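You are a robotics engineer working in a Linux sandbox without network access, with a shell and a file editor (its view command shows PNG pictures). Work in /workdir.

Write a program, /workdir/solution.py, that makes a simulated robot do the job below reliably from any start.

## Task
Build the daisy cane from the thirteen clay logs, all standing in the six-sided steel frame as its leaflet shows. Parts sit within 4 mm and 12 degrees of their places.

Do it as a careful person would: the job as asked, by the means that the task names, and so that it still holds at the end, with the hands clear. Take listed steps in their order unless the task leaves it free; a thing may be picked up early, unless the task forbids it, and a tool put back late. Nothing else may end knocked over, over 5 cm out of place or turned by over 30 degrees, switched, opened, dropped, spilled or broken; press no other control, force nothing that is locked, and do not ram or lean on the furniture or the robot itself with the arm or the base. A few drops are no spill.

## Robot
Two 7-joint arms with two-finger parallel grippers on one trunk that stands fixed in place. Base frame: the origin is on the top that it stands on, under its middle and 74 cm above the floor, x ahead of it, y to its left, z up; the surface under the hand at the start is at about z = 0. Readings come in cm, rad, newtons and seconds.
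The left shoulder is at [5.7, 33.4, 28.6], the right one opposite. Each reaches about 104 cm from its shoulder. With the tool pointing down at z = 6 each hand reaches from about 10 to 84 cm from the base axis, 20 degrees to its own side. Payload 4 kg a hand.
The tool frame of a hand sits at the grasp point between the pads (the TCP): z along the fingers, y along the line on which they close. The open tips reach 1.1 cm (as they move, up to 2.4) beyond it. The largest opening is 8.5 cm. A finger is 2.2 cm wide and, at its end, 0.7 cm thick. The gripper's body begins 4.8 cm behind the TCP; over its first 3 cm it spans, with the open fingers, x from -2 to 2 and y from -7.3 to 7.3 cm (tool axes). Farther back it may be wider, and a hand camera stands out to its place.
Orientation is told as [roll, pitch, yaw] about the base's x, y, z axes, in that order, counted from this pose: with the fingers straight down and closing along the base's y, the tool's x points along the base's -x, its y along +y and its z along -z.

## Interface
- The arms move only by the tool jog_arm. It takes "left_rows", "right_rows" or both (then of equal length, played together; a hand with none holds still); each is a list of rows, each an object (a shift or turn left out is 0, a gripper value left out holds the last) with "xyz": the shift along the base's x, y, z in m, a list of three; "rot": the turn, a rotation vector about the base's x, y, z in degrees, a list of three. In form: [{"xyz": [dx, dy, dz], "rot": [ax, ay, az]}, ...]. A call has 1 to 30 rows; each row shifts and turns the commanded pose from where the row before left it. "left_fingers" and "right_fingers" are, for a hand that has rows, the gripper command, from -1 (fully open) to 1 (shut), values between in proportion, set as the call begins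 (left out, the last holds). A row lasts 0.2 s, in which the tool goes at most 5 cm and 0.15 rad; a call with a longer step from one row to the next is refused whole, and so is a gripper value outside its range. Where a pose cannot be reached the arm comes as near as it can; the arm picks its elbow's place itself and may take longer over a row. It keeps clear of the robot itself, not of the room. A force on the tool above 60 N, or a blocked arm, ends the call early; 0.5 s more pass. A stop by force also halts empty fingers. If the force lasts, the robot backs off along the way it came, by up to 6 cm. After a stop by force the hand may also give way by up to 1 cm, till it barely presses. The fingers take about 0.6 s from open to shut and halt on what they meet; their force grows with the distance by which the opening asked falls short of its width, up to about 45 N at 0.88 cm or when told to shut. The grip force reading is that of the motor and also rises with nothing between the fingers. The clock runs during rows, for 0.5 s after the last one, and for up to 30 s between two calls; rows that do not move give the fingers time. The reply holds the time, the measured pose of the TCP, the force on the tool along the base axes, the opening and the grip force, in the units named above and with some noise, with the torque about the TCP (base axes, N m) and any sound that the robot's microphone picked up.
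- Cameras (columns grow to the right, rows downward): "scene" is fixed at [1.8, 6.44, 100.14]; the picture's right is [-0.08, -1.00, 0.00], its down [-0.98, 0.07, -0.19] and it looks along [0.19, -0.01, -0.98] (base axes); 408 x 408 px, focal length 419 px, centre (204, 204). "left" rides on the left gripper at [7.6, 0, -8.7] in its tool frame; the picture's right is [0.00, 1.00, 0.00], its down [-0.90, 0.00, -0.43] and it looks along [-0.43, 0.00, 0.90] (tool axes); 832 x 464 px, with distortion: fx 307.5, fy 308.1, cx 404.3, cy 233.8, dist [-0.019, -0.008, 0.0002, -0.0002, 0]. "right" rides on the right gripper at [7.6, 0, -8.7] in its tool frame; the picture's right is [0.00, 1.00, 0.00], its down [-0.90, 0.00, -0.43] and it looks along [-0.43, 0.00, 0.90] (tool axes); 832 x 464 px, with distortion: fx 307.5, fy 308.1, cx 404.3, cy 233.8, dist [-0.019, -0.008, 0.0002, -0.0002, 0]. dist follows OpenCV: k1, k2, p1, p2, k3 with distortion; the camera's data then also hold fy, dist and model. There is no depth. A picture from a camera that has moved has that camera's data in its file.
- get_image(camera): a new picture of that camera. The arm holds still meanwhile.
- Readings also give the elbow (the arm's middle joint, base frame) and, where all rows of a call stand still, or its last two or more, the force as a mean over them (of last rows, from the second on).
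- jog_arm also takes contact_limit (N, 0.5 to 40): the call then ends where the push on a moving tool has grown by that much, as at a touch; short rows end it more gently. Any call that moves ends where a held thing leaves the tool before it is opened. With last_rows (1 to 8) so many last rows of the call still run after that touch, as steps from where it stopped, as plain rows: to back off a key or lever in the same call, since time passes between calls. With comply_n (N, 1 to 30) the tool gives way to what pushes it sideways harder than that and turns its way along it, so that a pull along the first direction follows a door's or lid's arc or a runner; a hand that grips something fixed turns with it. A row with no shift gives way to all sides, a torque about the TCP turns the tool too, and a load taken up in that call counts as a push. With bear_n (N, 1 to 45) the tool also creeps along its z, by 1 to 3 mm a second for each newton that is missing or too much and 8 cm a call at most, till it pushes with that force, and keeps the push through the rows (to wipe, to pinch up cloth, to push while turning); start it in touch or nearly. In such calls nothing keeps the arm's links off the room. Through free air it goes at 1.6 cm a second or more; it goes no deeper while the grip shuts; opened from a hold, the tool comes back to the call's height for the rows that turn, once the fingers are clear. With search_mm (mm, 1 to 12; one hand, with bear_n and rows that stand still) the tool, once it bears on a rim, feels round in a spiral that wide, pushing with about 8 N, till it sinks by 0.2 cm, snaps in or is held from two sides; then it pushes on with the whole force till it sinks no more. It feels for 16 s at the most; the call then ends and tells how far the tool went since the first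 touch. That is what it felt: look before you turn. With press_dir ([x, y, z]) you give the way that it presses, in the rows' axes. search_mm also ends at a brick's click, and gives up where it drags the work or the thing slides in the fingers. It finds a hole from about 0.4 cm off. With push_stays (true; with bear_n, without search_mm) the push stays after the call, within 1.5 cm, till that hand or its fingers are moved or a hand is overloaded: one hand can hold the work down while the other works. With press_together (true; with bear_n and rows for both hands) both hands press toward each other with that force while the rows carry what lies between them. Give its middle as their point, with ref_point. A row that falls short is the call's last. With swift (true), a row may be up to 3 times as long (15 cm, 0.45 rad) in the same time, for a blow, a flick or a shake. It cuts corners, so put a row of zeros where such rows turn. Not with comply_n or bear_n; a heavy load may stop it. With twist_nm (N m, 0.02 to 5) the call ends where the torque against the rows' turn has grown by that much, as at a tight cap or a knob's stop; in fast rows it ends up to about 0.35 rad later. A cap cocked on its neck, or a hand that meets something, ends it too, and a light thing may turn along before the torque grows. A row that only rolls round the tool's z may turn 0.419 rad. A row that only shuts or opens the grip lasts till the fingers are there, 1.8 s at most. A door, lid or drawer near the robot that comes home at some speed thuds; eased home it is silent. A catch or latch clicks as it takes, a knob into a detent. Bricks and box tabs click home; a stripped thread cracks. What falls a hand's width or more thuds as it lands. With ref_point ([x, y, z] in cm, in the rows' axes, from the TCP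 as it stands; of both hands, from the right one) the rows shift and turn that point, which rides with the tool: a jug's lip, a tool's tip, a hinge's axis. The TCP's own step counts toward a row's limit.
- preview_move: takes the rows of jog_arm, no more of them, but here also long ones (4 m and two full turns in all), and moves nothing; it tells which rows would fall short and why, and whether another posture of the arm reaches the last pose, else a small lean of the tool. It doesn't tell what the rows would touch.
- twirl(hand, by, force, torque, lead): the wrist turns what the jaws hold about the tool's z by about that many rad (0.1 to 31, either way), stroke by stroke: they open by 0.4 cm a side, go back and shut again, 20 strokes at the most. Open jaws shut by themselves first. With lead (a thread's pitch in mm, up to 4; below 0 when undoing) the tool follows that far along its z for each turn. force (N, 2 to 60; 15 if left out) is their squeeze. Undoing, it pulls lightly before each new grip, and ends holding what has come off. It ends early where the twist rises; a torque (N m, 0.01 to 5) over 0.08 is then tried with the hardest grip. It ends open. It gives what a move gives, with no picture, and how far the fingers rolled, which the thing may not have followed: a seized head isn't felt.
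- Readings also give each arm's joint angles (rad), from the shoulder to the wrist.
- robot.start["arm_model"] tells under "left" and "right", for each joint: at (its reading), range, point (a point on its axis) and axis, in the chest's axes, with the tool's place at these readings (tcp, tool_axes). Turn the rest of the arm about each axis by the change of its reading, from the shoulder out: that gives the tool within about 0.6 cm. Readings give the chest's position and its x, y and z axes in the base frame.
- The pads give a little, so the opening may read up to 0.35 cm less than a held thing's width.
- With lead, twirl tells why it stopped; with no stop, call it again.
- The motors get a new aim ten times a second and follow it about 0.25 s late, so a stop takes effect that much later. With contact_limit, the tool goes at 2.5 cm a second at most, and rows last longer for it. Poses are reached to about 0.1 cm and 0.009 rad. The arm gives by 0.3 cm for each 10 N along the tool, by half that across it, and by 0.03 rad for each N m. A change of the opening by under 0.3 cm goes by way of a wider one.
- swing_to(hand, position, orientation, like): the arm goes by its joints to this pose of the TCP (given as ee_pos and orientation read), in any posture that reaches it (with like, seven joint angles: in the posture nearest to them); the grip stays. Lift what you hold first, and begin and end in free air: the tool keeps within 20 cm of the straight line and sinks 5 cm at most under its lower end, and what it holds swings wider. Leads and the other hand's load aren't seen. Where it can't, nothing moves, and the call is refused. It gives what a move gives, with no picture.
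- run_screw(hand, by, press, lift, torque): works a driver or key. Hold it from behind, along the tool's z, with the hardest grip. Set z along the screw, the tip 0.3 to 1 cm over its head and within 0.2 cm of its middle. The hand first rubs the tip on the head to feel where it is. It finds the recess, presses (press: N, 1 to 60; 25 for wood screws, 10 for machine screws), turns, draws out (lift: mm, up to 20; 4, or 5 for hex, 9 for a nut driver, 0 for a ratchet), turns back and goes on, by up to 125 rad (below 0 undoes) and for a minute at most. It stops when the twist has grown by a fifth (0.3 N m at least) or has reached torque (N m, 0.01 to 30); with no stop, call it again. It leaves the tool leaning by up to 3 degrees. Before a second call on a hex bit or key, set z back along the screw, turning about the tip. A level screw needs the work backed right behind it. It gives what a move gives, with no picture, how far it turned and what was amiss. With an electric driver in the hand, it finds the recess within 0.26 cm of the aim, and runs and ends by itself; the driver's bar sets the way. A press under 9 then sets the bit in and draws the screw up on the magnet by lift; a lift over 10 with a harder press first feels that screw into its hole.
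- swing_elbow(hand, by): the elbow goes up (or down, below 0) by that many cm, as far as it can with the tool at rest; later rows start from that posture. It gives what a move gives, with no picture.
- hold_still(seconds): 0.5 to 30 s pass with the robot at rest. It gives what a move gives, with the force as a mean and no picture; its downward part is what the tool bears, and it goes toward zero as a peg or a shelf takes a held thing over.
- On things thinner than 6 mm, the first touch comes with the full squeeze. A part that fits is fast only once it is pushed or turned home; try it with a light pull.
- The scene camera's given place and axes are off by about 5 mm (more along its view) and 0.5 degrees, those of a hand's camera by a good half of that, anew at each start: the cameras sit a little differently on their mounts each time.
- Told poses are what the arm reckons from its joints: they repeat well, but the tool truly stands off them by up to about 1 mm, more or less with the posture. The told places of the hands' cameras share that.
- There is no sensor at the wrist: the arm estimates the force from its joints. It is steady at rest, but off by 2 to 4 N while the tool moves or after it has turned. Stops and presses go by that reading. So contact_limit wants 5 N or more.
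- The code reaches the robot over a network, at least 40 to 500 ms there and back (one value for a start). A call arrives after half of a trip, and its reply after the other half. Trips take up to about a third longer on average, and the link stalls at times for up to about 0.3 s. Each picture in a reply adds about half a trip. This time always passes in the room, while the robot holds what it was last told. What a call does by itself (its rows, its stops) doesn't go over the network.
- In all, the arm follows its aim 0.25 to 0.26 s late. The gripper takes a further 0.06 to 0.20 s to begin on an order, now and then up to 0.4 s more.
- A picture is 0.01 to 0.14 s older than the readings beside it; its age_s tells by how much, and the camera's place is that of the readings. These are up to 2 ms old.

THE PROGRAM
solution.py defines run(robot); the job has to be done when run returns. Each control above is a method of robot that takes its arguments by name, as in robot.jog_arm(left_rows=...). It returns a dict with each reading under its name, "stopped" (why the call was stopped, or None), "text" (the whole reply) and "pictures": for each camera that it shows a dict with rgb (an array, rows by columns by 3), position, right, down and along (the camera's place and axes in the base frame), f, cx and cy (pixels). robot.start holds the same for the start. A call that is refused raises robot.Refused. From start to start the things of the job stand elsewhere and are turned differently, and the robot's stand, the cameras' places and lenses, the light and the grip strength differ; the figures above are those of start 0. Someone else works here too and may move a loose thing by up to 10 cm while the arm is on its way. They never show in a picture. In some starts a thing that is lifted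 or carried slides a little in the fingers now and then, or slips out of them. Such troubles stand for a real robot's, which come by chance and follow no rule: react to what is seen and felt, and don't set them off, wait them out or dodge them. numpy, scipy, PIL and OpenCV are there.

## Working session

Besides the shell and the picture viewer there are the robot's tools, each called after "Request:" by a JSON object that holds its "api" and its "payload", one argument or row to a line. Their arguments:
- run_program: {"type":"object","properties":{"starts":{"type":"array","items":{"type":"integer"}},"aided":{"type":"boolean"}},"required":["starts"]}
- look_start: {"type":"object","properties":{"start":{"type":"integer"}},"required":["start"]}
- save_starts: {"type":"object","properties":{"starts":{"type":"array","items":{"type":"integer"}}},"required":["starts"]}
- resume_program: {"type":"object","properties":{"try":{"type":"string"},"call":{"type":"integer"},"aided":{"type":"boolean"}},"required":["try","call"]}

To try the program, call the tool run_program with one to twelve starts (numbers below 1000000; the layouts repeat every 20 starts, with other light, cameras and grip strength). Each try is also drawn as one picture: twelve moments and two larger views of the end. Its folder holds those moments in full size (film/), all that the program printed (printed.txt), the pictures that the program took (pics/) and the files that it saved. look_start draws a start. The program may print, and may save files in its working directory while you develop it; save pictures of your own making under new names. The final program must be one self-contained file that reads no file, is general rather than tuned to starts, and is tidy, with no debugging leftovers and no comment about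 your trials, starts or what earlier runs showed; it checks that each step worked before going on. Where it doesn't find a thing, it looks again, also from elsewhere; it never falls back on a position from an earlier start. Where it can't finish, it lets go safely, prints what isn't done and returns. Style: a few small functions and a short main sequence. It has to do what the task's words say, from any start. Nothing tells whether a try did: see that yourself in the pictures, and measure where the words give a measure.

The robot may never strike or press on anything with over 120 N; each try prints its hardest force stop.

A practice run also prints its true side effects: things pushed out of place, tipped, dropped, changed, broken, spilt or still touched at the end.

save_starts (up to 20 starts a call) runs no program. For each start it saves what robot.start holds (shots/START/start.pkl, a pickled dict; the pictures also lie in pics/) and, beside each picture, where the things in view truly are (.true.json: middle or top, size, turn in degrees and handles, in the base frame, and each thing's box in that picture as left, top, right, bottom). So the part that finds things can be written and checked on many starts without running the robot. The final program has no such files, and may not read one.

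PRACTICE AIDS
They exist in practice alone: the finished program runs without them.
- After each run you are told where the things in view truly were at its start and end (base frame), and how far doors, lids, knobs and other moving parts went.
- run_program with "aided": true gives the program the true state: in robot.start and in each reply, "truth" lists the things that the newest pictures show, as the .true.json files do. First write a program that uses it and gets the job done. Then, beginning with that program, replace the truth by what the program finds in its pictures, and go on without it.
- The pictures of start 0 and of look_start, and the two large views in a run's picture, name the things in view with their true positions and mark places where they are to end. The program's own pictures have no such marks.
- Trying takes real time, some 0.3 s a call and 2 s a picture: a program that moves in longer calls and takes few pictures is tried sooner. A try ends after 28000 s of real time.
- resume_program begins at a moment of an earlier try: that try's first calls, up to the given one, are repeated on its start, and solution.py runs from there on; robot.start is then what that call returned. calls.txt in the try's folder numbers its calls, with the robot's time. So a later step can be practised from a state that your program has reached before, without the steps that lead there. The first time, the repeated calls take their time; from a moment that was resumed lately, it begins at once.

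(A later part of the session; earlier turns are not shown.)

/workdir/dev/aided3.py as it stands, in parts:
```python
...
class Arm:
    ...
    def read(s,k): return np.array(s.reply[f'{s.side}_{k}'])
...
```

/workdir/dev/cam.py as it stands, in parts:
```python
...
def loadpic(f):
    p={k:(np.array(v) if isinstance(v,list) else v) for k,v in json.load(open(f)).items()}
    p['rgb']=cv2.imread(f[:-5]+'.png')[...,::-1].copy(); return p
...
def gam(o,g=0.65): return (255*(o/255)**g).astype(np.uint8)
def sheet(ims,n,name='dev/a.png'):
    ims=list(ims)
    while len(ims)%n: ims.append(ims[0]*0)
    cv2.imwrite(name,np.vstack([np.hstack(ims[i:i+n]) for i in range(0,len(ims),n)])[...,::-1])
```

Request:
{"api": "run_program", "payload": {
  "starts": [8,9,10,11,12,13,16,17],
  "aided": true
}}

```text
start 8: the program ran to its end; ended at 915 s after 475 calls; force stops 0; side effects: none; picture: runs/011_start8/film.png
truly, at the start (base frame, cm): black filler log middle [17.5, -1.4, 1.8], turned -28.0 degrees; black filler log middle [15.7, 22.1, 1.8], turned 140.0 degrees; black filler log middle [41.9, 27.5, 1.8], turned 148.0 degrees; black filler log middle [21.0, 4.7, 1.8], turned -150.0 degrees; black filler log middle [14.9, -15.5, 1.8], turned 34.0 degrees; black filler log middle [46.4, 15.1, 1.8], turned -149.0 degrees; white petal log middle [46.5, 7.6, 1.8], turned 116.0 degrees; pink petal log middle [25.8, -15.2, 1.8], turned 109.0 degrees; white petal log middle [26.0, 20.4, 1.8], turned 89.0 degrees; pink petal log middle [41.9, -3.7, 1.8], turned 135.0 degrees; white petal log middle [32.7, -7.5, 1.8], turned -6.0 degrees; pink petal log middle [31.0, -14.7, 1.8], turned -21.0 degrees; cane leaflet middle [62.4, 5.0, 13.3], turned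 -90.0 degrees; slotted rail middle [35.5, 35.5, 1.0], turned 0.0 degrees; sign post middle [42.0, 51.3, 11.2], turned -90.0 degrees; steel cane frame middle [33.0, 5.0, 1.1], turned -90.0 degrees
truly, at the end (base frame, cm): black filler log middle [36.0, 3.1, 2.7], turned -31.0 degrees; black filler log middle [29.9, 6.8, 2.7], turned -30.0 degrees; black filler log middle [29.9, 3.3, 2.7], turned 30.0 degrees; black filler log middle [36.1, 6.8, 2.7], turned -150.0 degrees; black filler log middle [33.0, 8.5, 2.7], turned -91.0 degrees; black filler log middle [32.9, 1.5, 2.7], turned -91.0 degrees; white petal log middle [34.1, 2.9, 2.7], turned -59.0 degrees; pink petal log middle [31.7, 3.0, 2.7], turned -118.0 degrees; white petal log middle [30.6, 5.1, 2.7], turned -178.0 degrees; pink petal log middle [35.5, 4.9, 2.7], turned -1.0 degrees; white petal log middle [34.3, 7.1, 2.7], turned 61.0 degrees; pink petal log middle [31.8, 7.2, 2.7], turned 120.0 degrees; round yellow log middle [33.0, 5.0, 2.7], turned -154.0 degrees; sign post middle [42.0, 51.3, 11.2], turned -90.0 degrees; sign post middle [42.0, 55.7, 11.2], turned -90.0 degrees; slotted rail middle [35.5, 35.5, 1.0], turned 0.0 degrees
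ok ok ok ok ok ok ok ok ok ok ok ok ok

start 9: the program ran to its end; ended at 798 s after 457 calls; force stops 0; side effects: none; picture: runs/011_start9/film.png
truly, at the start (base frame, cm): black filler log middle [39.7, 20.6, 1.8], turned -34.0 degrees; black filler log middle [32.0, 9.2, 1.8], turned 173.0 degrees; black filler log middle [28.0, -15.0, 1.8], turned -118.0 degrees; black filler log middle [45.1, 1.3, 1.8], turned 56.0 degrees; black filler log middle [16.4, -5.6, 1.8], turned 109.0 degrees; black filler log middle [18.0, 6.6, 1.8], turned 85.0 degrees; white petal log middle [16.4, 13.1, 1.8], turned 5.0 degrees; pink petal log middle [35.0, -29.2, 1.8], turned -130.0 degrees; white petal log middle [23.6, 2.7, 1.8], turned 173.0 degrees; pink petal log middle [37.5, -18.9, 1.8], turned -113.0 degrees; white petal log middle [44.5, 7.4, 1.8], turned 27.0 degrees; pink petal log middle [47.7, -10.0, 1.8], turned -93.0 degrees; round yellow log middle [38.5, -10.0, 1.8], turned -99.0 degrees; cane leaflet middle [62.4, 0.0, 13.3], turned -90.0 degrees; slotted rail middle [35.5, 30.5, 1.0], turned 0.0 degrees; steel cane frame middle [33.0, 0.0, 1.1], turned -90.0 degrees
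truly, at the end (base frame, cm): black filler log middle [33.0, 3.5, 2.7], turned -89.0 degrees; black filler log middle [36.1, 1.8, 2.7], turned -150.0 degrees; black filler log middle [33.0, -3.5, 2.7], turned -90.0 degrees; black filler log middle [36.0, -1.8, 2.7], turned 150.0 degrees; black filler log middle [29.9, 1.8, 2.7], turned 149.0 degrees; black filler log middle [30.0, -1.7, 2.7], turned 27.0 degrees; white petal log middle [30.6, 0.0, 2.7], turned -179.0 degrees; pink petal log middle [31.8, -2.1, 2.7], turned -120.0 degrees; white petal log middle [34.3, 2.1, 2.7], turned 61.0 degrees; pink petal log middle [31.7, 2.1, 2.7], turned 118.0 degrees; white petal log middle [34.2, -2.0, 2.7], turned -60.0 degrees; pink petal log middle [35.4, 0.1, 2.7], turned 0.0 degrees; round yellow log middle [32.9, 0.0, 2.7], turned -94.0 degrees; sign post middle [42.0, 46.3, 11.2], turned -90.0 degrees; sign post middle [42.0, 50.7, 11.2], turned -90.0 degrees; stepped cheek middle [32.0, 46.3, 6.6], turned -90.0 degrees
ok ok ok ok ok ok ok ok ok ok ok ok ok

start 10: the program ran to its end; ended at 908 s after 433 calls; force stops 0; side effects: none; picture: runs/011_start10/film.png
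truly, at the start (base frame, cm): black filler log middle [43.0, 15.5, 1.8], turned -61.0 degrees; black filler log middle [32.1, 7.7, 1.8], turned -12.0 degrees; black filler log middle [37.2, 7.8, 1.8], turned 106.0 degrees; black filler log middle [20.8, -21.4, 1.8], turned -178.0 degrees; black filler log middle [48.6, 16.9, 1.8], turned 19.0 degrees; black filler log middle [21.3, -7.6, 1.8], turned 129.0 degrees; white petal log middle [16.3, -3.0, 1.8], turned 90.0 degrees; pink petal log middle [32.4, -36.8, 1.8], turned 115.0 degrees; white petal log middle [48.2, -12.5, 1.8], turned -120.0 degrees; pink petal log middle [45.6, -2.4, 1.8], turned -138.0 degrees; white petal log middle [25.0, -14.3, 1.8], turned 18.0 degrees; pink petal log middle [33.7, -15.5, 1.8], turned 166.0 degrees; round yellow log middle [11.9, -24.3, 1.8], turned 119.0 degrees; cane leaflet middle [62.4, -5.0, 13.3], turned -90.0 degrees; slotted rail middle [35.5, 25.5, 1.0], turned 0.0 degrees; sign post middle [42.0, 41.3, 11.2], turned -90.0 degrees
truly, at the end (base frame, cm): black filler log middle [30.0, -3.2, 2.7], turned -30.0 degrees; black filler log middle [36.0, -6.7, 2.7], turned -31.0 degrees; black filler log middle [33.0, -8.5, 2.7], turned 90.0 degrees; black filler log middle [29.9, -6.5, 2.7], turned -151.0 degrees; black filler log middle [33.0, -1.5, 2.7], turned -92.0 degrees; black filler log middle [36.0, -3.2, 2.7], turned -149.0 degrees; white petal log middle [34.2, -7.1, 2.7], turned -58.0 degrees; pink petal log middle [31.8, -7.1, 2.7], turned -124.0 degrees; white petal log middle [30.7, -4.9, 2.7], turned -177.0 degrees; pink petal log middle [31.9, -2.9, 2.7], turned 120.0 degrees; white petal log middle [34.3, -2.9, 2.7], turned 63.0 degrees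; pink petal log middle [35.3, -5.0, 2.7], turned 8.0 degrees; round yellow log middle [11.9, -24.3, 1.8], turned 119.0 degrees; sign post middle [42.0, 41.3, 11.2], turned -90.0 degrees; sign post middle [42.0, 45.7, 11.2], turned -90.0 degrees; stepped cheek middle [32.0, 41.3, 6.6], turned -90.0 degrees
ok ok ok bad ok ok ok ok ok ok ok ok refused

start 11: the program ran to its end; ended at 947 s after 472 calls; force stops 0; side effects: none; picture: runs/011_start11/film.png
truly, at the start (base frame, cm): black filler log middle [26.3, 18.2, 1.8], turned -50.0 degrees; black filler log middle [38.8, -4.4, 1.8], turned -175.0 degrees; black filler log middle [37.4, -36.6, 1.8], turned -36.0 degrees; black filler log middle [36.9, -22.7, 1.8], turned -36.0 degrees; black filler log middle [14.2, 5.1, 1.8], turned 87.0 degrees; black filler log middle [18.0, -0.7, 1.8], turned -103.0 degrees; white petal log middle [23.9, 10.3, 1.8], turned -77.0 degrees; pink petal log middle [43.2, -6.9, 1.8], turned 9.0 degrees; white petal log middle [37.7, 12.1, 1.8], turned 19.0 degrees; pink petal log middle [36.2, -13.9, 1.8], turned -27.0 degrees; white petal log middle [15.2, 19.4, 1.8], turned 139.0 degrees; pink petal log middle [30.8, 9.9, 1.8], turned -58.0 degrees; round yellow log middle [21.9, -12.4, 1.8], turned -158.0 degrees; cane leaflet middle [57.5, -5.8, 13.3], turned -90.0 degrees; steel cane frame middle [28.0, 0.0, 1.1], turned -90.0 degrees; slotted rail middle [30.5, 30.5, 1.0], turned 0.0 degrees
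truly, at the end (base frame, cm): black filler log middle [24.9, -1.8, 2.7], turned 29.0 degrees; black filler log middle [31.0, -1.8, 2.7], turned 150.0 degrees; black filler log middle [28.0, 3.5, 2.7], turned 90.0 degrees; black filler log middle [25.0, 1.7, 2.7], turned -29.0 degrees; black filler log middle [28.2, -3.5, 2.7], turned 90.0 degrees; black filler log middle [31.1, 1.8, 2.7], turned -150.0 degrees; white petal log middle [29.3, 2.1, 2.7], turned 62.0 degrees; pink petal log middle [26.8, -2.0, 2.7], turned -122.0 degrees; white petal log middle [29.2, -2.1, 2.7], turned -58.0 degrees; pink petal log middle [26.8, 2.1, 2.7], turned 120.0 degrees; white petal log middle [25.6, 0.1, 2.7], turned -178.0 degrees; pink petal log middle [30.4, -0.1, 2.7], turned 3.0 degrees; round yellow log middle [28.0, 0.0, 2.7], turned -124.0 degrees; sign post middle [37.0, 46.3, 11.2], turned -90.0 degrees; sign post middle [37.0, 50.7, 11.2], turned -90.0 degrees; cane leaflet middle [57.5, -5.8, 13.3], turned -90.0 degrees
ok ok ok ok ok ok ok ok ok ok ok ok ok

start 12: the program ran to its end; ended at 869 s after 430 calls; force stops 0; side effects: none; picture: runs/011_start12/film.png
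truly, at the start (base frame, cm): black filler log middle [12.2, 5.0, 1.8], turned 173.0 degrees; black filler log middle [40.4, 12.2, 1.8], turned 1.0 degrees; black filler log middle [10.8, -19.3, 1.8], turned 13.0 degrees; black filler log middle [16.4, 8.2, 1.8], turned 6.0 degrees; black filler log middle [30.7, -10.7, 1.8], turned 67.0 degrees; black filler log middle [35.0, 14.7, 1.8], turned 34.0 degrees; white petal log middle [16.6, 15.2, 1.8], turned 154.0 degrees; pink petal log middle [37.8, 1.3, 1.8], turned -58.0 degrees; white petal log middle [28.4, 23.4, 1.8], turned 81.0 degrees; pink petal log middle [16.7, -26.3, 1.8], turned 99.0 degrees; white petal log middle [18.9, -12.6, 1.8], turned -161.0 degrees; pink petal log middle [43.4, -19.8, 1.8], turned 165.0 degrees; round yellow log middle [32.8, -32.3, 1.8], turned 170.0 degrees; cane leaflet middle [57.3, 4.5, 13.3], turned -89.0 degrees; steel cane frame middle [28.0, 0.0, 1.1], turned -90.0 degrees; slotted rail middle [30.5, 30.5, 1.0], turned 0.0 degrees
truly, at the end (base frame, cm): black filler log middle [24.9, -1.8, 2.7], turned -149.0 degrees; black filler log middle [24.9, 1.8, 2.7], turned 149.0 degrees; black filler log middle [28.0, 3.4, 2.7], turned -91.0 degrees; black filler log middle [31.0, -1.8, 2.7], turned -30.0 degrees; black filler log middle [31.1, 1.8, 2.7], turned -149.0 degrees; black filler log middle [28.0, -3.5, 2.7], turned 89.0 degrees; white petal log middle [29.0, -2.1, 2.7], turned -58.0 degrees; pink petal log middle [30.4, 0.1, 2.7], turned 0.0 degrees; white petal log middle [25.5, -0.1, 2.7], turned -180.0 degrees; pink petal log middle [16.7, -26.3, 1.8], turned 99.0 degrees; white petal log middle [29.3, 2.1, 2.7], turned 60.0 degrees; pink petal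 log middle [26.7, 2.1, 2.7], turned 119.0 degrees; round yellow log middle [27.9, 0.0, 2.7], turned 176.0 degrees; sign post middle [37.0, 46.3, 11.2], turned -90.0 degrees; sign post middle [37.0, 50.7, 11.2], turned -90.0 degrees; cane leaflet middle [57.3, 4.5, 13.3], turned -89.0 degrees
ok ok ok ok ok ok ok ok ok ok ok refused ok

start 13: the program ran to its end; ended at 801 s after 420 calls; force stops 0; side effects: none; picture: runs/011_start13/film.png
truly, at the start (base frame, cm): black filler log middle [7.4, 21.6, 1.8], turned 160.0 degrees; black filler log middle [20.6, -13.2, 1.8], turned -156.0 degrees; black filler log middle [15.1, -4.4, 1.8], turned 35.0 degrees; black filler log middle [25.6, -14.2, 1.8], turned 26.0 degrees; black filler log middle [35.7, -18.5, 1.8], turned 131.0 degrees; black filler log middle [13.4, 15.8, 1.8], turned -40.0 degrees; white petal log middle [38.2, 26.4, 1.8], turned -149.0 degrees; pink petal log middle [23.4, -19.5, 1.8], turned 169.0 degrees; white petal log middle [38.2, 10.8, 1.8], turned 175.0 degrees; pink petal log middle [31.9, 20.1, 1.8], turned -121.0 degrees; white petal log middle [20.8, 15.1, 1.8], turned -109.0 degrees; pink petal log middle [18.1, 5.6, 1.8], turned 116.0 degrees; round yellow log middle [41.1, -3.9, 1.8], turned -135.0 degrees; sign post middle [37.0, 51.3, 11.2], turned -90.0 degrees; sign post middle [37.0, 55.7, 11.2], turned -90.0 degrees; cane leaflet middle [56.9, 0.3, 13.3], turned -89.0 degrees
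truly, at the end (base frame, cm): black filler log middle [7.4, 21.6, 1.8], turned 160.0 degrees; black filler log middle [25.0, 3.3, 2.7], turned -153.0 degrees; black filler log middle [31.1, 6.8, 2.7], turned 29.0 degrees; black filler log middle [28.0, 1.5, 2.7], turned -90.0 degrees; black filler log middle [24.9, 6.7, 2.7], turned 150.0 degrees; black filler log middle [31.0, 3.1, 2.7], turned -31.0 degrees; white petal log middle [25.6, 5.0, 2.7], turned -178.0 degrees; pink petal log middle [26.8, 3.0, 2.7], turned -123.0 degrees; white petal log middle [29.3, 7.1, 2.7], turned 61.0 degrees; pink petal log middle [26.9, 7.0, 2.7], turned 122.0 degrees; white petal log middle [29.2, 2.9, 2.7], turned -60.0 degrees; pink petal log middle [30.4, 5.0, 2.7], turned 0.0 degrees; round yellow log middle [28.0, 5.0, 2.7], turned -121.0 degrees; sign post middle [37.0, 51.3, 11.2], turned -90.0 degrees; sign post middle [37.0, 55.7, 11.2], turned -90.0 degrees
ok ok ok ok ok refused ok ok ok ok ok ok ok

start 16: the program ran to its end; ended at 999 s after 447 calls; force stops 0; side effects: none; picture: runs/011_start16/film.png
truly, at the start (base frame, cm): black filler log middle [43.9, -18.0, 1.8], turned -84.0 degrees; black filler log middle [35.0, 16.9, 1.8], turned -135.0 degrees; black filler log middle [31.1, -28.7, 1.8], turned 9.0 degrees; black filler log middle [41.0, -36.2, 1.8], turned -90.0 degrees; black filler log middle [28.4, 9.6, 1.8], turned 20.0 degrees; black filler log middle [44.9, 7.9, 1.8], turned -119.0 degrees; white petal log middle [46.7, 3.0, 1.8], turned -70.0 degrees; pink petal log middle [33.4, -21.3, 1.8], turned 113.0 degrees; white petal log middle [16.0, 1.2, 1.8], turned -179.0 degrees; pink petal log middle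 [21.8, -9.8, 1.8], turned 39.0 degrees; white petal log middle [10.8, 0.1, 1.8], turned 62.0 degrees; pink petal log middle [38.2, -22.7, 1.8], turned -93.0 degrees; round yellow log middle [47.3, -11.4, 1.8], turned -24.0 degrees; cane leaflet middle [61.6, -7.8, 13.3], turned -91.0 degrees; steel cane frame middle [33.0, -5.0, 1.1], turned -90.0 degrees; slotted rail middle [35.5, 25.5, 1.0], turned 0.0 degrees
truly, at the end (base frame, cm): black filler log middle [36.1, -6.8, 2.7], turned -30.0 degrees; black filler log middle [30.0, -6.8, 2.7], turned -151.0 degrees; black filler log middle [30.0, -3.3, 2.7], turned -31.0 degrees; black filler log middle [33.0, -1.5, 2.7], turned -91.0 degrees; black filler log middle [36.1, -3.3, 2.7], turned 29.0 degrees; black filler log middle [33.0, -8.5, 2.7], turned -90.0 degrees; white petal log middle [34.3, -3.0, 2.7], turned 61.0 degrees; pink petal log middle [34.4, -19.7, 1.2], turned -170.0 degrees; white petal log middle [34.3, -7.0, 2.7], turned -60.0 degrees; pink petal log middle [35.4, -5.0, 2.7], turned 0.0 degrees; white petal log middle [30.6, -4.9, 2.7], turned -179.0 degrees; pink petal log middle [31.8, -2.9, 2.7], turned 120.0 degrees; round yellow log middle [32.9, -5.0, 2.7], turned 0.0 degrees; sign post middle [42.0, 41.3, 11.2], turned -90.0 degrees; sign post middle [42.0, 45.7, 11.2], turned -90.0 degrees; stepped cheek middle [32.0, 41.3, 6.6], turned -90.0 degrees
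ok ok ok ok ok ok ok ok ok ok ok lost ok

start 17: the program ran to its end; ended at 900 s after 451 calls; force stops 0; side effects: none; picture: runs/011_start17/film.png
truly, at the start (base frame, cm): black filler log middle [18.1, 17.2, 1.8], turned -6.0 degrees; black filler log middle [34.9, 22.0, 1.8], turned -19.0 degrees; black filler log middle [19.4, 3.6, 1.8], turned 135.0 degrees; black filler log middle [44.5, -7.9, 1.8], turned -28.0 degrees; black filler log middle [42.3, 5.7, 1.8], turned -44.0 degrees; black filler log middle [13.1, 11.2, 1.8], turned -82.0 degrees; white petal log middle [25.2, 9.8, 1.8], turned -31.0 degrees; pink petal log middle [18.0, -17.1, 1.8], turned 53.0 degrees; white petal log middle [44.6, 12.2, 1.8], turned 53.0 degrees; pink petal log middle [28.8, -14.1, 1.8], turned 5.0 degrees; white petal log middle [14.2, 0.5, 1.8], turned -44.0 degrees; pink petal log middle [36.8, -14.3, 1.8], turned -135.0 degrees; round yellow log middle [9.5, 6.6, 1.8], turned 66.0 degrees; cane leaflet middle [57.4, 0.0, 13.3], turned -90.0 degrees; sign post middle [37.0, 46.3, 11.2], turned -90.0 degrees; slotted rail middle [30.5, 30.5, 1.0], turned 0.0 degrees
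truly, at the end (base frame, cm): black filler log middle [25.0, 1.8, 2.7], turned -30.0 degrees; black filler log middle [28.0, 3.4, 2.7], turned 90.0 degrees; black filler log middle [31.0, 1.8, 2.7], turned -150.0 degrees; black filler log middle [28.0, -3.5, 2.7], turned -91.0 degrees; black filler log middle [31.0, -1.8, 2.7], turned -31.0 degrees; black filler log middle [24.9, -1.8, 2.7], turned -150.0 degrees; white petal log middle [29.2, 2.0, 2.7], turned 62.0 degrees; pink petal log middle [19.4, -10.8, 1.0], turned -54.0 degrees; white petal log middle [25.6, -0.1, 2.7], turned -179.0 degrees; pink petal log middle [30.3, -0.2, 2.7], turned 0.0 degrees; white petal log middle [29.2, -2.1, 2.7], turned -59.0 degrees; pink petal log middle [26.9, 2.0, 2.7], turned 120.0 degrees; round yellow log middle [28.0, 0.0, 2.7], turned 30.0 degrees; sign post middle [37.0, 46.3, 11.2], turned -90.0 degrees; sign post middle [37.0, 50.7, 11.2], turned -90.0 degrees
ok bad ok ok ok ok ok ok ok ok ok lost ok
```

```bash
cd /workdir; for d in runs/011_*; do echo $d; grep -E "STOP|REFUSED|MOVED|LOST|short" $d/log.txt | cut -c1-170 | head -12; done
```

```text
runs/011_start10
[153] STOP jog_arm ['jog'] stopped in row 15 (left hand): the force on the tool changed by as much as was asked; the commanded pose now lies on the row's line, as far alo
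[153] short [0.05 0.06 0.7 ]
[158] STOP jog_arm ['jog'] stopped in row 4 (left hand): the force on the tool changed by as much as was asked; the commanded pose now lies on the row's line, as far alon
[158] short [ 0.01 -0.08  0.7 ]
[161] STOP jog_arm ['jog'] stopped in row 4 (left hand): the force on the tool changed by as much as was asked; the commanded pose now lies on the row's line, as far alon
[161] short [-0.01 -0.02  0.72]
[164] STOP jog_arm ['jog'] stopped in row 3 (left hand): the force on the tool changed by as much as was asked; the commanded pose now lies on the row's line, as far alon
[164] short [0.   0.01 0.7 ]
[167] STOP jog_arm ['jog'] stopped in row 4 (left hand): the force on the tool changed by as much as was asked; the commanded pose now lies on the row's line, as far alon
[167] short [0.02 0.01 0.69]
[431] REFUSED swing_to ['swing'] {'position': [11.9, -24.3, 13.4], 'orientation': [0.0, 0.0, -2.64]} it found no way there; nothing moved
runs/011_start11
[93] STOP jog_arm ['jog'] stopped in row 14 (left hand): the force on the tool changed by as much as was asked; the commanded pose now lies on the row's line, as far alon
[93] short [-0.09  0.01  0.87]
[98] STOP jog_arm ['jog'] stopped in row 4 (left hand): the force on the tool changed by as much as was asked; the commanded pose now lies on the row's line, as far along
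[98] short [-0.01  0.01  0.98]
[441] MOVED [ 21.9 -12.4   1.8] [13.1, -12.7, 1.8]
runs/011_start12
[397] REFUSED swing_to ['swing'] {'position': [16.76, -26.32, 13.4], 'orientation': [0.0, 0.0, -1.94]} it found no way there; nothing moved
runs/011_start13
[205] REFUSED swing_to ['swing'] {'position': [7.4, 21.6, 13.0], 'orientation': [0.0, 0.0, 1.75]} it found no way there; nothing moved
runs/011_start16
[360] MOVED [ 33.4 -21.3   1.8] [38.2, -22.7, 1.8]
[409] STOP swing_to ['swing'] stopped (left hand): the held thing left the tool; the commanded pose is now the measured one None [38.89, -14.95, 12.95]
[409] short [ 7.03 -7.86 -0.15]
[415] LOST
runs/011_start17
[95] STOP jog_arm ['jog'] stopped in row 16 (left hand): the force on the tool changed by as much as was asked; the commanded pose now lies on the row's line, as far alon
[95] short [-0.03 -0.02  0.39]
[100] STOP jog_arm ['jog'] stopped in row 4 (left hand): the force on the tool changed by as much as was asked; the commanded pose now lies on the row's line, as far alon
[100] short [-0.03  0.07  0.37]
[103] STOP jog_arm ['jog'] stopped in row 4 (left hand): the force on the tool changed by as much as was asked; the commanded pose now lies on the row's line, as far alon
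[103] short [0.01 0.01 0.34]
[106] STOP jog_arm ['jog'] stopped in row 3 (left hand): the force on the tool changed by as much as was asked; the commanded pose now lies on the row's line, as far alon
[106] short [ 0.04 -0.02  0.36]
[109] STOP jog_arm ['jog'] stopped in row 4 (left hand): the force on the tool changed by as much as was asked; the commanded pose now lies on the row's line, as far alon
[109] short [0.   0.01 0.37]
[413] STOP swing_to ['swing'] stopped (left hand): the held thing left the tool; the commanded pose is now the measured one None [25.08, -6.93, 13.12]
[413] short [-1.78 -4.84  0.02]
runs/011_start8
[292] STOP jog_arm ['jog'] stopped in row 16 (left hand): the force on the tool changed by as much as was asked; the commanded pose now lies on the row's line, as far alo
[292] short [-0.01  0.07  0.01]
[347] MOVED [41.9 -3.7  1.8] [32.7, -4.9, 1.8]
runs/011_start9
```

```bash
cd /workdir; sed -i 's/r.get(.stopped.), r.get(.heard.), rec/(r.get("stopped") or "")[:60], r.get("heard"), rec/' dev/wrap.py; python - <<'EOF'
import re,glob,numpy as np
for d in sorted(glob.glob('runs/011_*')):
    blocks=open(d+'/log.txt').read().split('* ')[1:]
    for b in blocks:
        L=[l for l in b.split('\n') if ' rel ' in l]
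        v=np.array([[*map(float,re.search(r'rel \[(.*?)\]',l).group(1).split()),float(re.search(r'tilt (\d+)',l).group(1))] for l in L])
        if len(v) and (np.ptp(v[:,:3],axis=0).max()>0.2 or v[:4,3].max()>2 and 'white' not in b or b.count('down')>1):
            print(d,b.split('\n')[0]); print('\n'.join(L[:6]+[l for l in b.split('\n') if 'END' in l]))
E={}
for d in sorted(glob.glob('runs/011_*')):
    for l in open(d+'/log.txt'):
        m=re.search(r'END (\w+) \[(.*?)\] (\S+)',l)
        if m: E.setdefault(m.group(1),[]).append([*map(float,m.group(2).split()),float(m.group(3))])
for k,v in E.items(): print(k,np.mean(v,0).round(2),np.std(v,0).round(2),np.abs(v).max(0))
EOF
```

```text
runs/011_start10 3 black left [ 20.8 -21.4   1.8] 60
[144]     grip 329.8 rel [ 0.04  0.01 -3.17] -61 tilt 0 w 1.49 11.9
[145]     lift 332.7 rel [-0.09 -0.04 -3.8 ] -61 tilt 9 w 1.43 12.0
[146]     swung 334.7 rel [-0.17 -0.   -3.82] -61 tilt 9 w 1.43 11.8
[152]     over 340.9 rel [-0.17  0.   -3.79] -62 tilt 9 w 1.43 12.0
[153]     down 345.2 rel [-0.11 -0.01 -3.85] -62 tilt 9 w 1.43 12.0
[158]     down 351.0 rel [-0.09  0.05 -3.83] -62 tilt 9 w 1.43 11.9
[176]    END black [-0.27 -0.51  0.  ] -2 0
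runs/011_start10 6 white left [ 25.  -14.3   1.8] 270
[253]     grip 522.8 rel [-0.08 -0.04 -3.49] 90 tilt 0 w 2.76 10.2
[254]     lift 525.1 rel [-0.01  0.01 -3.45] 90 tilt 0 w 2.76 10.3
[255]     swung 542.4 rel [ 0.1  -0.03 -3.58] 91 tilt 7 w 2.76 9.9
[261]     over 548.6 rel [ 0.15 -0.04 -3.56] 90 tilt 7 w 2.76 10.5
[262]     down 553.1 rel [ 0.1  -0.03 -3.54] 90 tilt 7 w 2.76 10.2
[271]    END white [ 0.06 -0.08  0.  ] 3 0
runs/011_start10 10 pink right [45.6 -2.4  1.8] 150
[379]     grip 787.4 rel [-0.02 -0.02 -3.63] -150 tilt 0 w 2.17 12.5
[380]     lift 789.7 rel [-0.23 -0.05 -3.67] -150 tilt 3 w 2.17 12.6
[381]     swung 796.4 rel [-0.18 -0.08 -3.69] -150 tilt 3 w 2.17 11.9
[384]     over 798.8 rel [-0.24 -0.06 -3.69] -150 tilt 3 w 2.17 11.6
[385]     down 802.9 rel [-0.13 -0.07 -3.67] -150 tilt 3 w 2.17 12.3
[394]    END pink [-0.04 -0.1   0.  ] 0 0
runs/011_start11 1 black left [38.8 -4.4  1.8] 120
[86]     grip 212.5 rel [ 0.05  0.01 -3.16] -119 tilt 1 w 1.48 13.6
[87]     lift 214.7 rel [ 0.06  0.02 -3.19] -119 tilt 1 w 1.48 13.5
[88]     swung 216.5 rel [ 0.11 -0.02 -3.17] -118 tilt 1 w 1.48 13.5
[92]     over 220.0 rel [ 0.08 -0.04 -3.19] -118 tilt 1 w 1.48 13.9
[93]     down 224.0 rel [ 0.01 -0.02 -3.1 ] -119 tilt 0 w 1.48 14.2
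[98]     down 229.3 rel [ 0.09 -0.07 -3.11] -119 tilt 1 w 1.48 13.9
[110]    END black [-0.06 -0.06  0.  ] 1 0
runs/011_start12 4 black right [40.4 12.2  1.8] 60
[178]     grip 390.7 rel [-0.02  0.08 -3.22] -61 tilt 0 w 1.44 22.9
[179]     lift 392.8 rel [-0.04  0.09 -3.16] -61 tilt 0 w 1.44 24.0
[180]     swung 400.5 rel [ 0.01 -0.07 -3.19] -62 tilt 0 w 1.44 22.8
[185]     over 405.3 rel [-0.01 -0.05 -3.16] -62 tilt 0 w 1.44 23.4
[186]     down 409.7 rel [ 0.04 -0.13 -3.23] -62 tilt 0 w 1.44 23.2
[195]    END black [ 0.03 -0.01  0.  ] -1 0
runs/011_start12 6 white left [ 18.9 -12.6   1.8] 90
[242]     grip 515.4 rel [-0.02 -0.09 -3.4 ] -89 tilt 0 w 2.75 18.1
[243]     lift 517.6 rel [-0.01 -0.02 -3.41] -89 tilt 0 w 2.75 18.3
[244]     swung 527.5 rel [-0.02  0.11 -3.38] -89 tilt 4 w 2.75 18.0
[250]     over 533.4 rel [-0.02  0.12 -3.48] -89 tilt 4 w 2.75 17.7
[251]     down 537.7 rel [-0.04  0.06 -3.41] -89 tilt 4 w 2.75 18.4
[260]    END white [ 0.06 -0.08  0.  ] 1 0
runs/011_start12 7 white right [16.6 15.2  1.8] 270
[278]     grip 583.1 rel [ 0.03  0.03 -3.38] 90 tilt 0 w 2.75 18.1
[279]     lift 585.3 rel [ 0.11  0.07 -3.4 ] 90 tilt 0 w 2.75 17.9
[280]     swung 595.2 rel [ 0.16 -0.08 -3.34] 90 tilt 4 w 2.75 18.6
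[286]     over 601.1 rel [ 0.24 -0.02 -3.39] 90 tilt 4 w 2.75 18.4
[287]     down 605.5 rel [ 0.17 -0.02 -3.35] 90 tilt 4 w 2.75 18.6
[296]    END white [-0.09 -0.18  0.  ] 2 0
runs/011_start12 8 white right [28.4 23.4  1.8] 90
[309]     grip 638.7 rel [-0.01 -0.   -3.4 ] -90 tilt 0 w 2.75 18.7
[310]     lift 640.9 rel [-0.03  0.02 -3.37] -90 tilt 0 w 2.75 17.9
[311]     swung 646.9 rel [-0.22 -0.07 -3.42] -91 tilt 5 w 2.75 18.4
[316]     over 651.5 rel [-0.11 -0.07 -3.38] -91 tilt 4 w 2.75 18.6
[317]     down 655.9 rel [-0.19 -0.04 -3.37] -91 tilt 5 w 2.75 18.3
[326]    END white [-0.01 -0.2   0.  ] 1 0
runs/011_start13 2 black left [ 25.6 -14.2   1.8] 240
[121]     grip 275.8 rel [ 0.01 -0.05 -3.16] 120 tilt 0 w 1.48 11.9
[122]     lift 277.6 rel [-0.    0.02 -3.14] 120 tilt 0 w 1.48 11.5
[123]     swung 284.7 rel [ 0.15  0.02 -3.2 ] 119 tilt 3 w 1.44 11.1
[129]     over 289.7 rel [ 0.15  0.02 -3.21] 119 tilt 3 w 1.44 11.4
[130]     down 293.7 rel [ 0.16  0.05 -3.21] 119 tilt 3 w 1.44 11.4
[139]    END black [-0.06  0.    0.  ] 0 0
runs/011_start13 7 white right [20.8 15.1  1.8] 270
[251]     grip 502.9 rel [ 0.02  0.03 -3.42] 90 tilt 0 w 2.76 11.7
[252]     lift 504.7 rel [-0.02  0.   -3.44] 90 tilt 0 w 2.76 10.9
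[253]     swung 509.0 rel [ 0.05 -0.01 -3.44] 90 tilt 4 w 2.76 11.7
[259]     over 514.0 rel [ 0.03  0.03 -3.44] 90 tilt 4 w 2.76 10.9
[260]     down 518.0 rel [ 0.2  -0.01 -3.45] 90 tilt 7 w 2.76 11.7
[269]    END white [ 0.01 -0.01  0.  ] 1 0
runs/011_start16 11 pink left [ 38.9 -14.9   1.8] 210
[407]     grip 915.5 rel [-0.07  0.01 -3.59] 150 tilt 0 w 2.17 16.1
[408]     lift 917.9 rel [ 0.94 -1.13 -9.81] 135 tilt 29 w 1.5 0.1
[409]     swung 919.0 rel [ -0.59  -6.53 -11.74] -132 tilt 90 w 1.68 0.0
[415]     over 928.6 rel [ 2.09 -3.58 -7.9 ] -90 tilt 0 w 1.68 0.0
runs/011_start17 1 black left [42.3  5.7  1.8] 60
[86]     grip 218.3 rel [-0.01 -0.02 -3.19] -61 tilt 0 w 1.48 19.8
[87]     lift 220.4 rel [-0.04 -0.06 -3.51] -61 tilt 6 w 1.48 19.8
[88]     swung 223.0 rel [-0.07  0.   -3.47] -61 tilt 7 w 1.44 19.9
[94]     over 228.9 rel [-0.05 -0.08 -3.52] -61 tilt 7 w 1.44 19.5
[95]     down 233.2 rel [-0.04 -0.06 -3.49] -62 tilt 6 w 1.44 19.5
[100]     down 238.6 rel [-0.04 -0.02 -3.5 ] -62 tilt 6 w 1.44 19.4
[118]    END black [-0.13 -0.33  0.  ] -2 0
runs/011_start17 11 pink left [ 18.  -17.1   1.8] 210
[411]     grip 813.8 rel [ 0.13  0.06 -3.58] 150 tilt 0 w 2.16 19.7
[412]     lift 815.9 rel [ 0.1   0.07 -3.59] 150 tilt 0 w 2.16 19.5
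[413]     swung 823.0 rel [ -0.09  -8.56 -10.39] -143 tilt 0 w 1.64 0.1
[419]     over 829.9 rel [ 1.99 -3.41 -7.92] -90 tilt 0 w 1.64 0.0
black [-0.05 -0.02  0.   -0.38] [0.07 0.1  0.   1.04] [0.27 0.51 0.   3.  ]
white [-0.02 -0.04  0.    1.42] [0.05 0.09 0.   0.86] [0.13 0.2  0.   3.  ]
pink [-0.03 -0.02  0.    0.1 ] [0.08 0.08 0.   2.35] [0.26 0.2  0.   8.  ]
yellow [-0.04  0.    0.   36.14] [ 0.05  0.    0.   30.38] [ 0.1  0.   0.  86. ]
```

```bash
cd /workdir; cat >> dev/cam.py <<'EOF'
def calls(d): return [json.loads(l) for l in open(d+'/calls.jsonl')]
def shots(d):
    C=calls(d); st={}; out=[]
    fs=sorted([f for f in glob.glob(d+'/pics/*.json') if 'true' not in f and '/000_' not in f],key=lambda f:int(os.path.basename(f).split('_')[0]))
    for c in C:
        if c['state']: st[c['side']]=c['state']
        if c['call']=='get_image': out.append(dict(c,state=st.get(c['side']),run=d))
    if len(fs)!=len(out): print('count differs',d,len(fs),len(out))
    return [dict(c,file=f) for c,f in zip(out,fs)]
EOF
cat > dev/t.py <<'EOF'
import sys; sys.path.insert(0,'dev')
from cam import *
ims=[]
for k,d in enumerate(sorted(glob.glob('runs/011_*'))[::2]):
    S=shots(d)
    for s in ([s for s in S if s['tag']=='survey'][k%2],[s for s in S if s['tag']=='8_look'][0]):
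        rgb=loadpic(s['file'])['rgb']
        c=cv2.GaussianBlur(rgb/np.median(rgb[:240].reshape(-1,3),0).astype(np.float32),(0,0),1.0)
        r,g,b=c.transpose(2,0,1); lum=c.mean(2); warm=(r-b)/(r+b+.05); mag=((r+b)/2-g)/(lum+.03)
        o=gam(rgb).copy()
        o[(warm>.065)]=(255,255,255); o[lum<.5]=0; o[(mag>.3)&(warm>.1)]=(255,0,0); o[(warm>.4)&(mag<0)]=(0,255,0)
        ims.append(o)
sheet(ims,2)
EOF
python dev/t.py
```

```text
(no output)
```

View /workdir/dev/a.png

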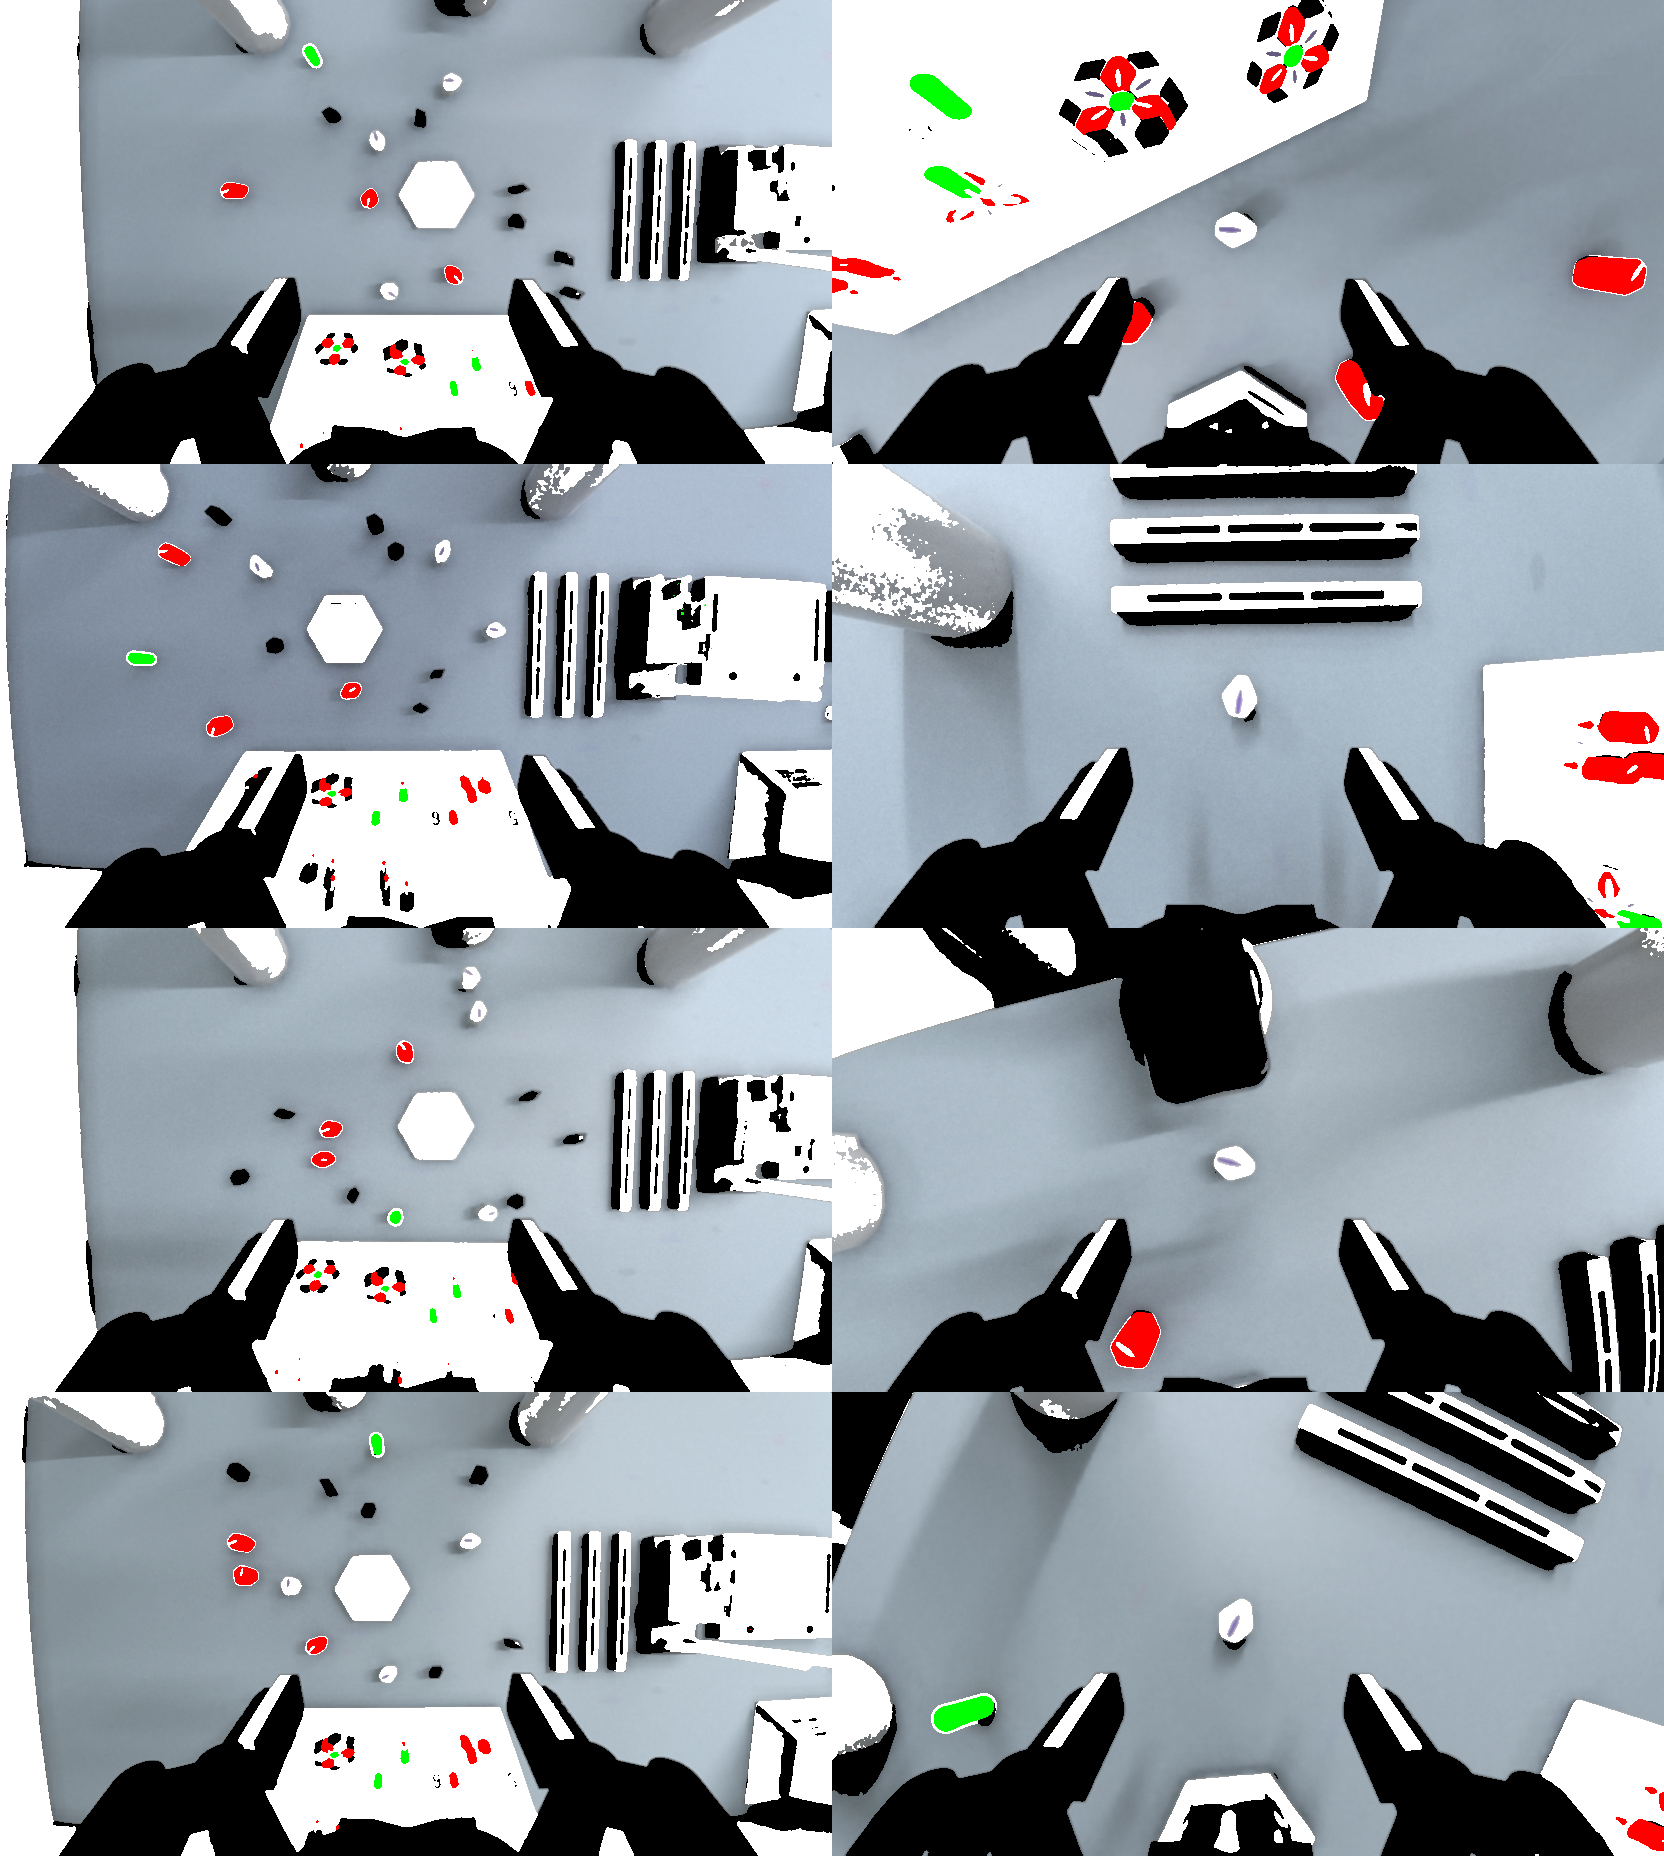

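```bash
cd /workdir; cat > dev/t.py <<'EOF'
import sys; sys.path.insert(0,'dev')
from cam import *
ims=[]
for k,d in enumerate(sorted(glob.glob('runs/011_*'))):
    S=shots(d)
    for side in('left','right'):
        M=np.array([np.median(loadpic(s['file'])['rgb'][:240:3,::3].reshape(-1,3),0) for s in S if s['side']==side])
        print(d[-7:],side,np.percentile(M[:,0]/M[:,2],[0,10,50,90,100]).round(2),np.percentile(M[:,1]/M[:,2],[0,50,100]).round(2),np.percentile(M[:,1],[0,50,100]))
    if k in (0,3,5,7):
        for t in ('3_over','6_over','10_over','4_insa','8_insb','11_insa'):
            s=[s for s in S if s['tag']==t]
            if not s: s=[s for s in S if s['tag']=='10_insa']
            rgb=loadpic(s[0]['file'])['rgb']; x={'r':404,'a':455,'b':353}[t[-1]]; y=80 if 'over' in t else 10
            ims.append(gam(rgb[y:y+280,x-140:x+140]))
sheet(ims,6)
EOF
python dev/t.py
```

```text
start10 left [0.72 0.73 0.74 0.76 0.81] [0.88 0.88 0.92] [109. 132. 147.]
start10 right [0.77 0.78 0.8  0.82 0.91] [0.89 0.9  0.98] [113. 130. 159.]
start11 left [0.71 0.71 0.72 0.74 0.74] [0.83 0.84 0.85] [ 93. 110. 129.]
start11 right [0.67 0.68 0.69 0.7  0.73] [0.81 0.82 0.85] [100. 128. 159.]
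start12 left [0.73 0.73 0.74 0.75 0.76] [0.84 0.85 0.86] [ 94. 105. 120.]
start12 right [0.76 0.78 0.78 0.82 0.9 ] [0.88 0.89 0.97] [ 90.  123.5 152. ]
start13 left [0.71 0.72 0.73 0.74 0.78] [0.84 0.86 0.9 ] [108. 127. 141.]
start13 right [0.68 0.69 0.7  0.72 0.81] [0.83 0.85 0.92] [ 92. 132. 152.]
start16 left [0.79 0.8  0.81 0.85 0.89] [0.9  0.91 0.94] [105. 122. 138.]
start16 right [0.79 0.8  0.82 0.85 0.98] [0.91 0.92 1.03] [ 93. 137. 164.]
start17 left [0.76 0.77 0.79 0.81 0.95] [0.88 0.9  1.01] [102. 113. 145.]
start17 right [0.74 0.75 0.75 0.77 0.88] [0.88 0.89 0.99] [101. 116. 144.]
_start8 left [0.8  0.81 0.83 0.87 0.97] [0.92 0.93 1.04] [ 91. 130. 155.]
_start8 right [0.79 0.8  0.81 0.84 0.92] [0.91 0.92 0.95] [101. 124. 135.]
_start9 left [0.71 0.71 0.72 0.74 0.83] [0.86 0.87 0.94] [ 92. 122. 155.]
_start9 right [0.76 0.77 0.78 0.8  0.81] [0.9  0.9  0.92] [ 86.  107.5 122. ]
```

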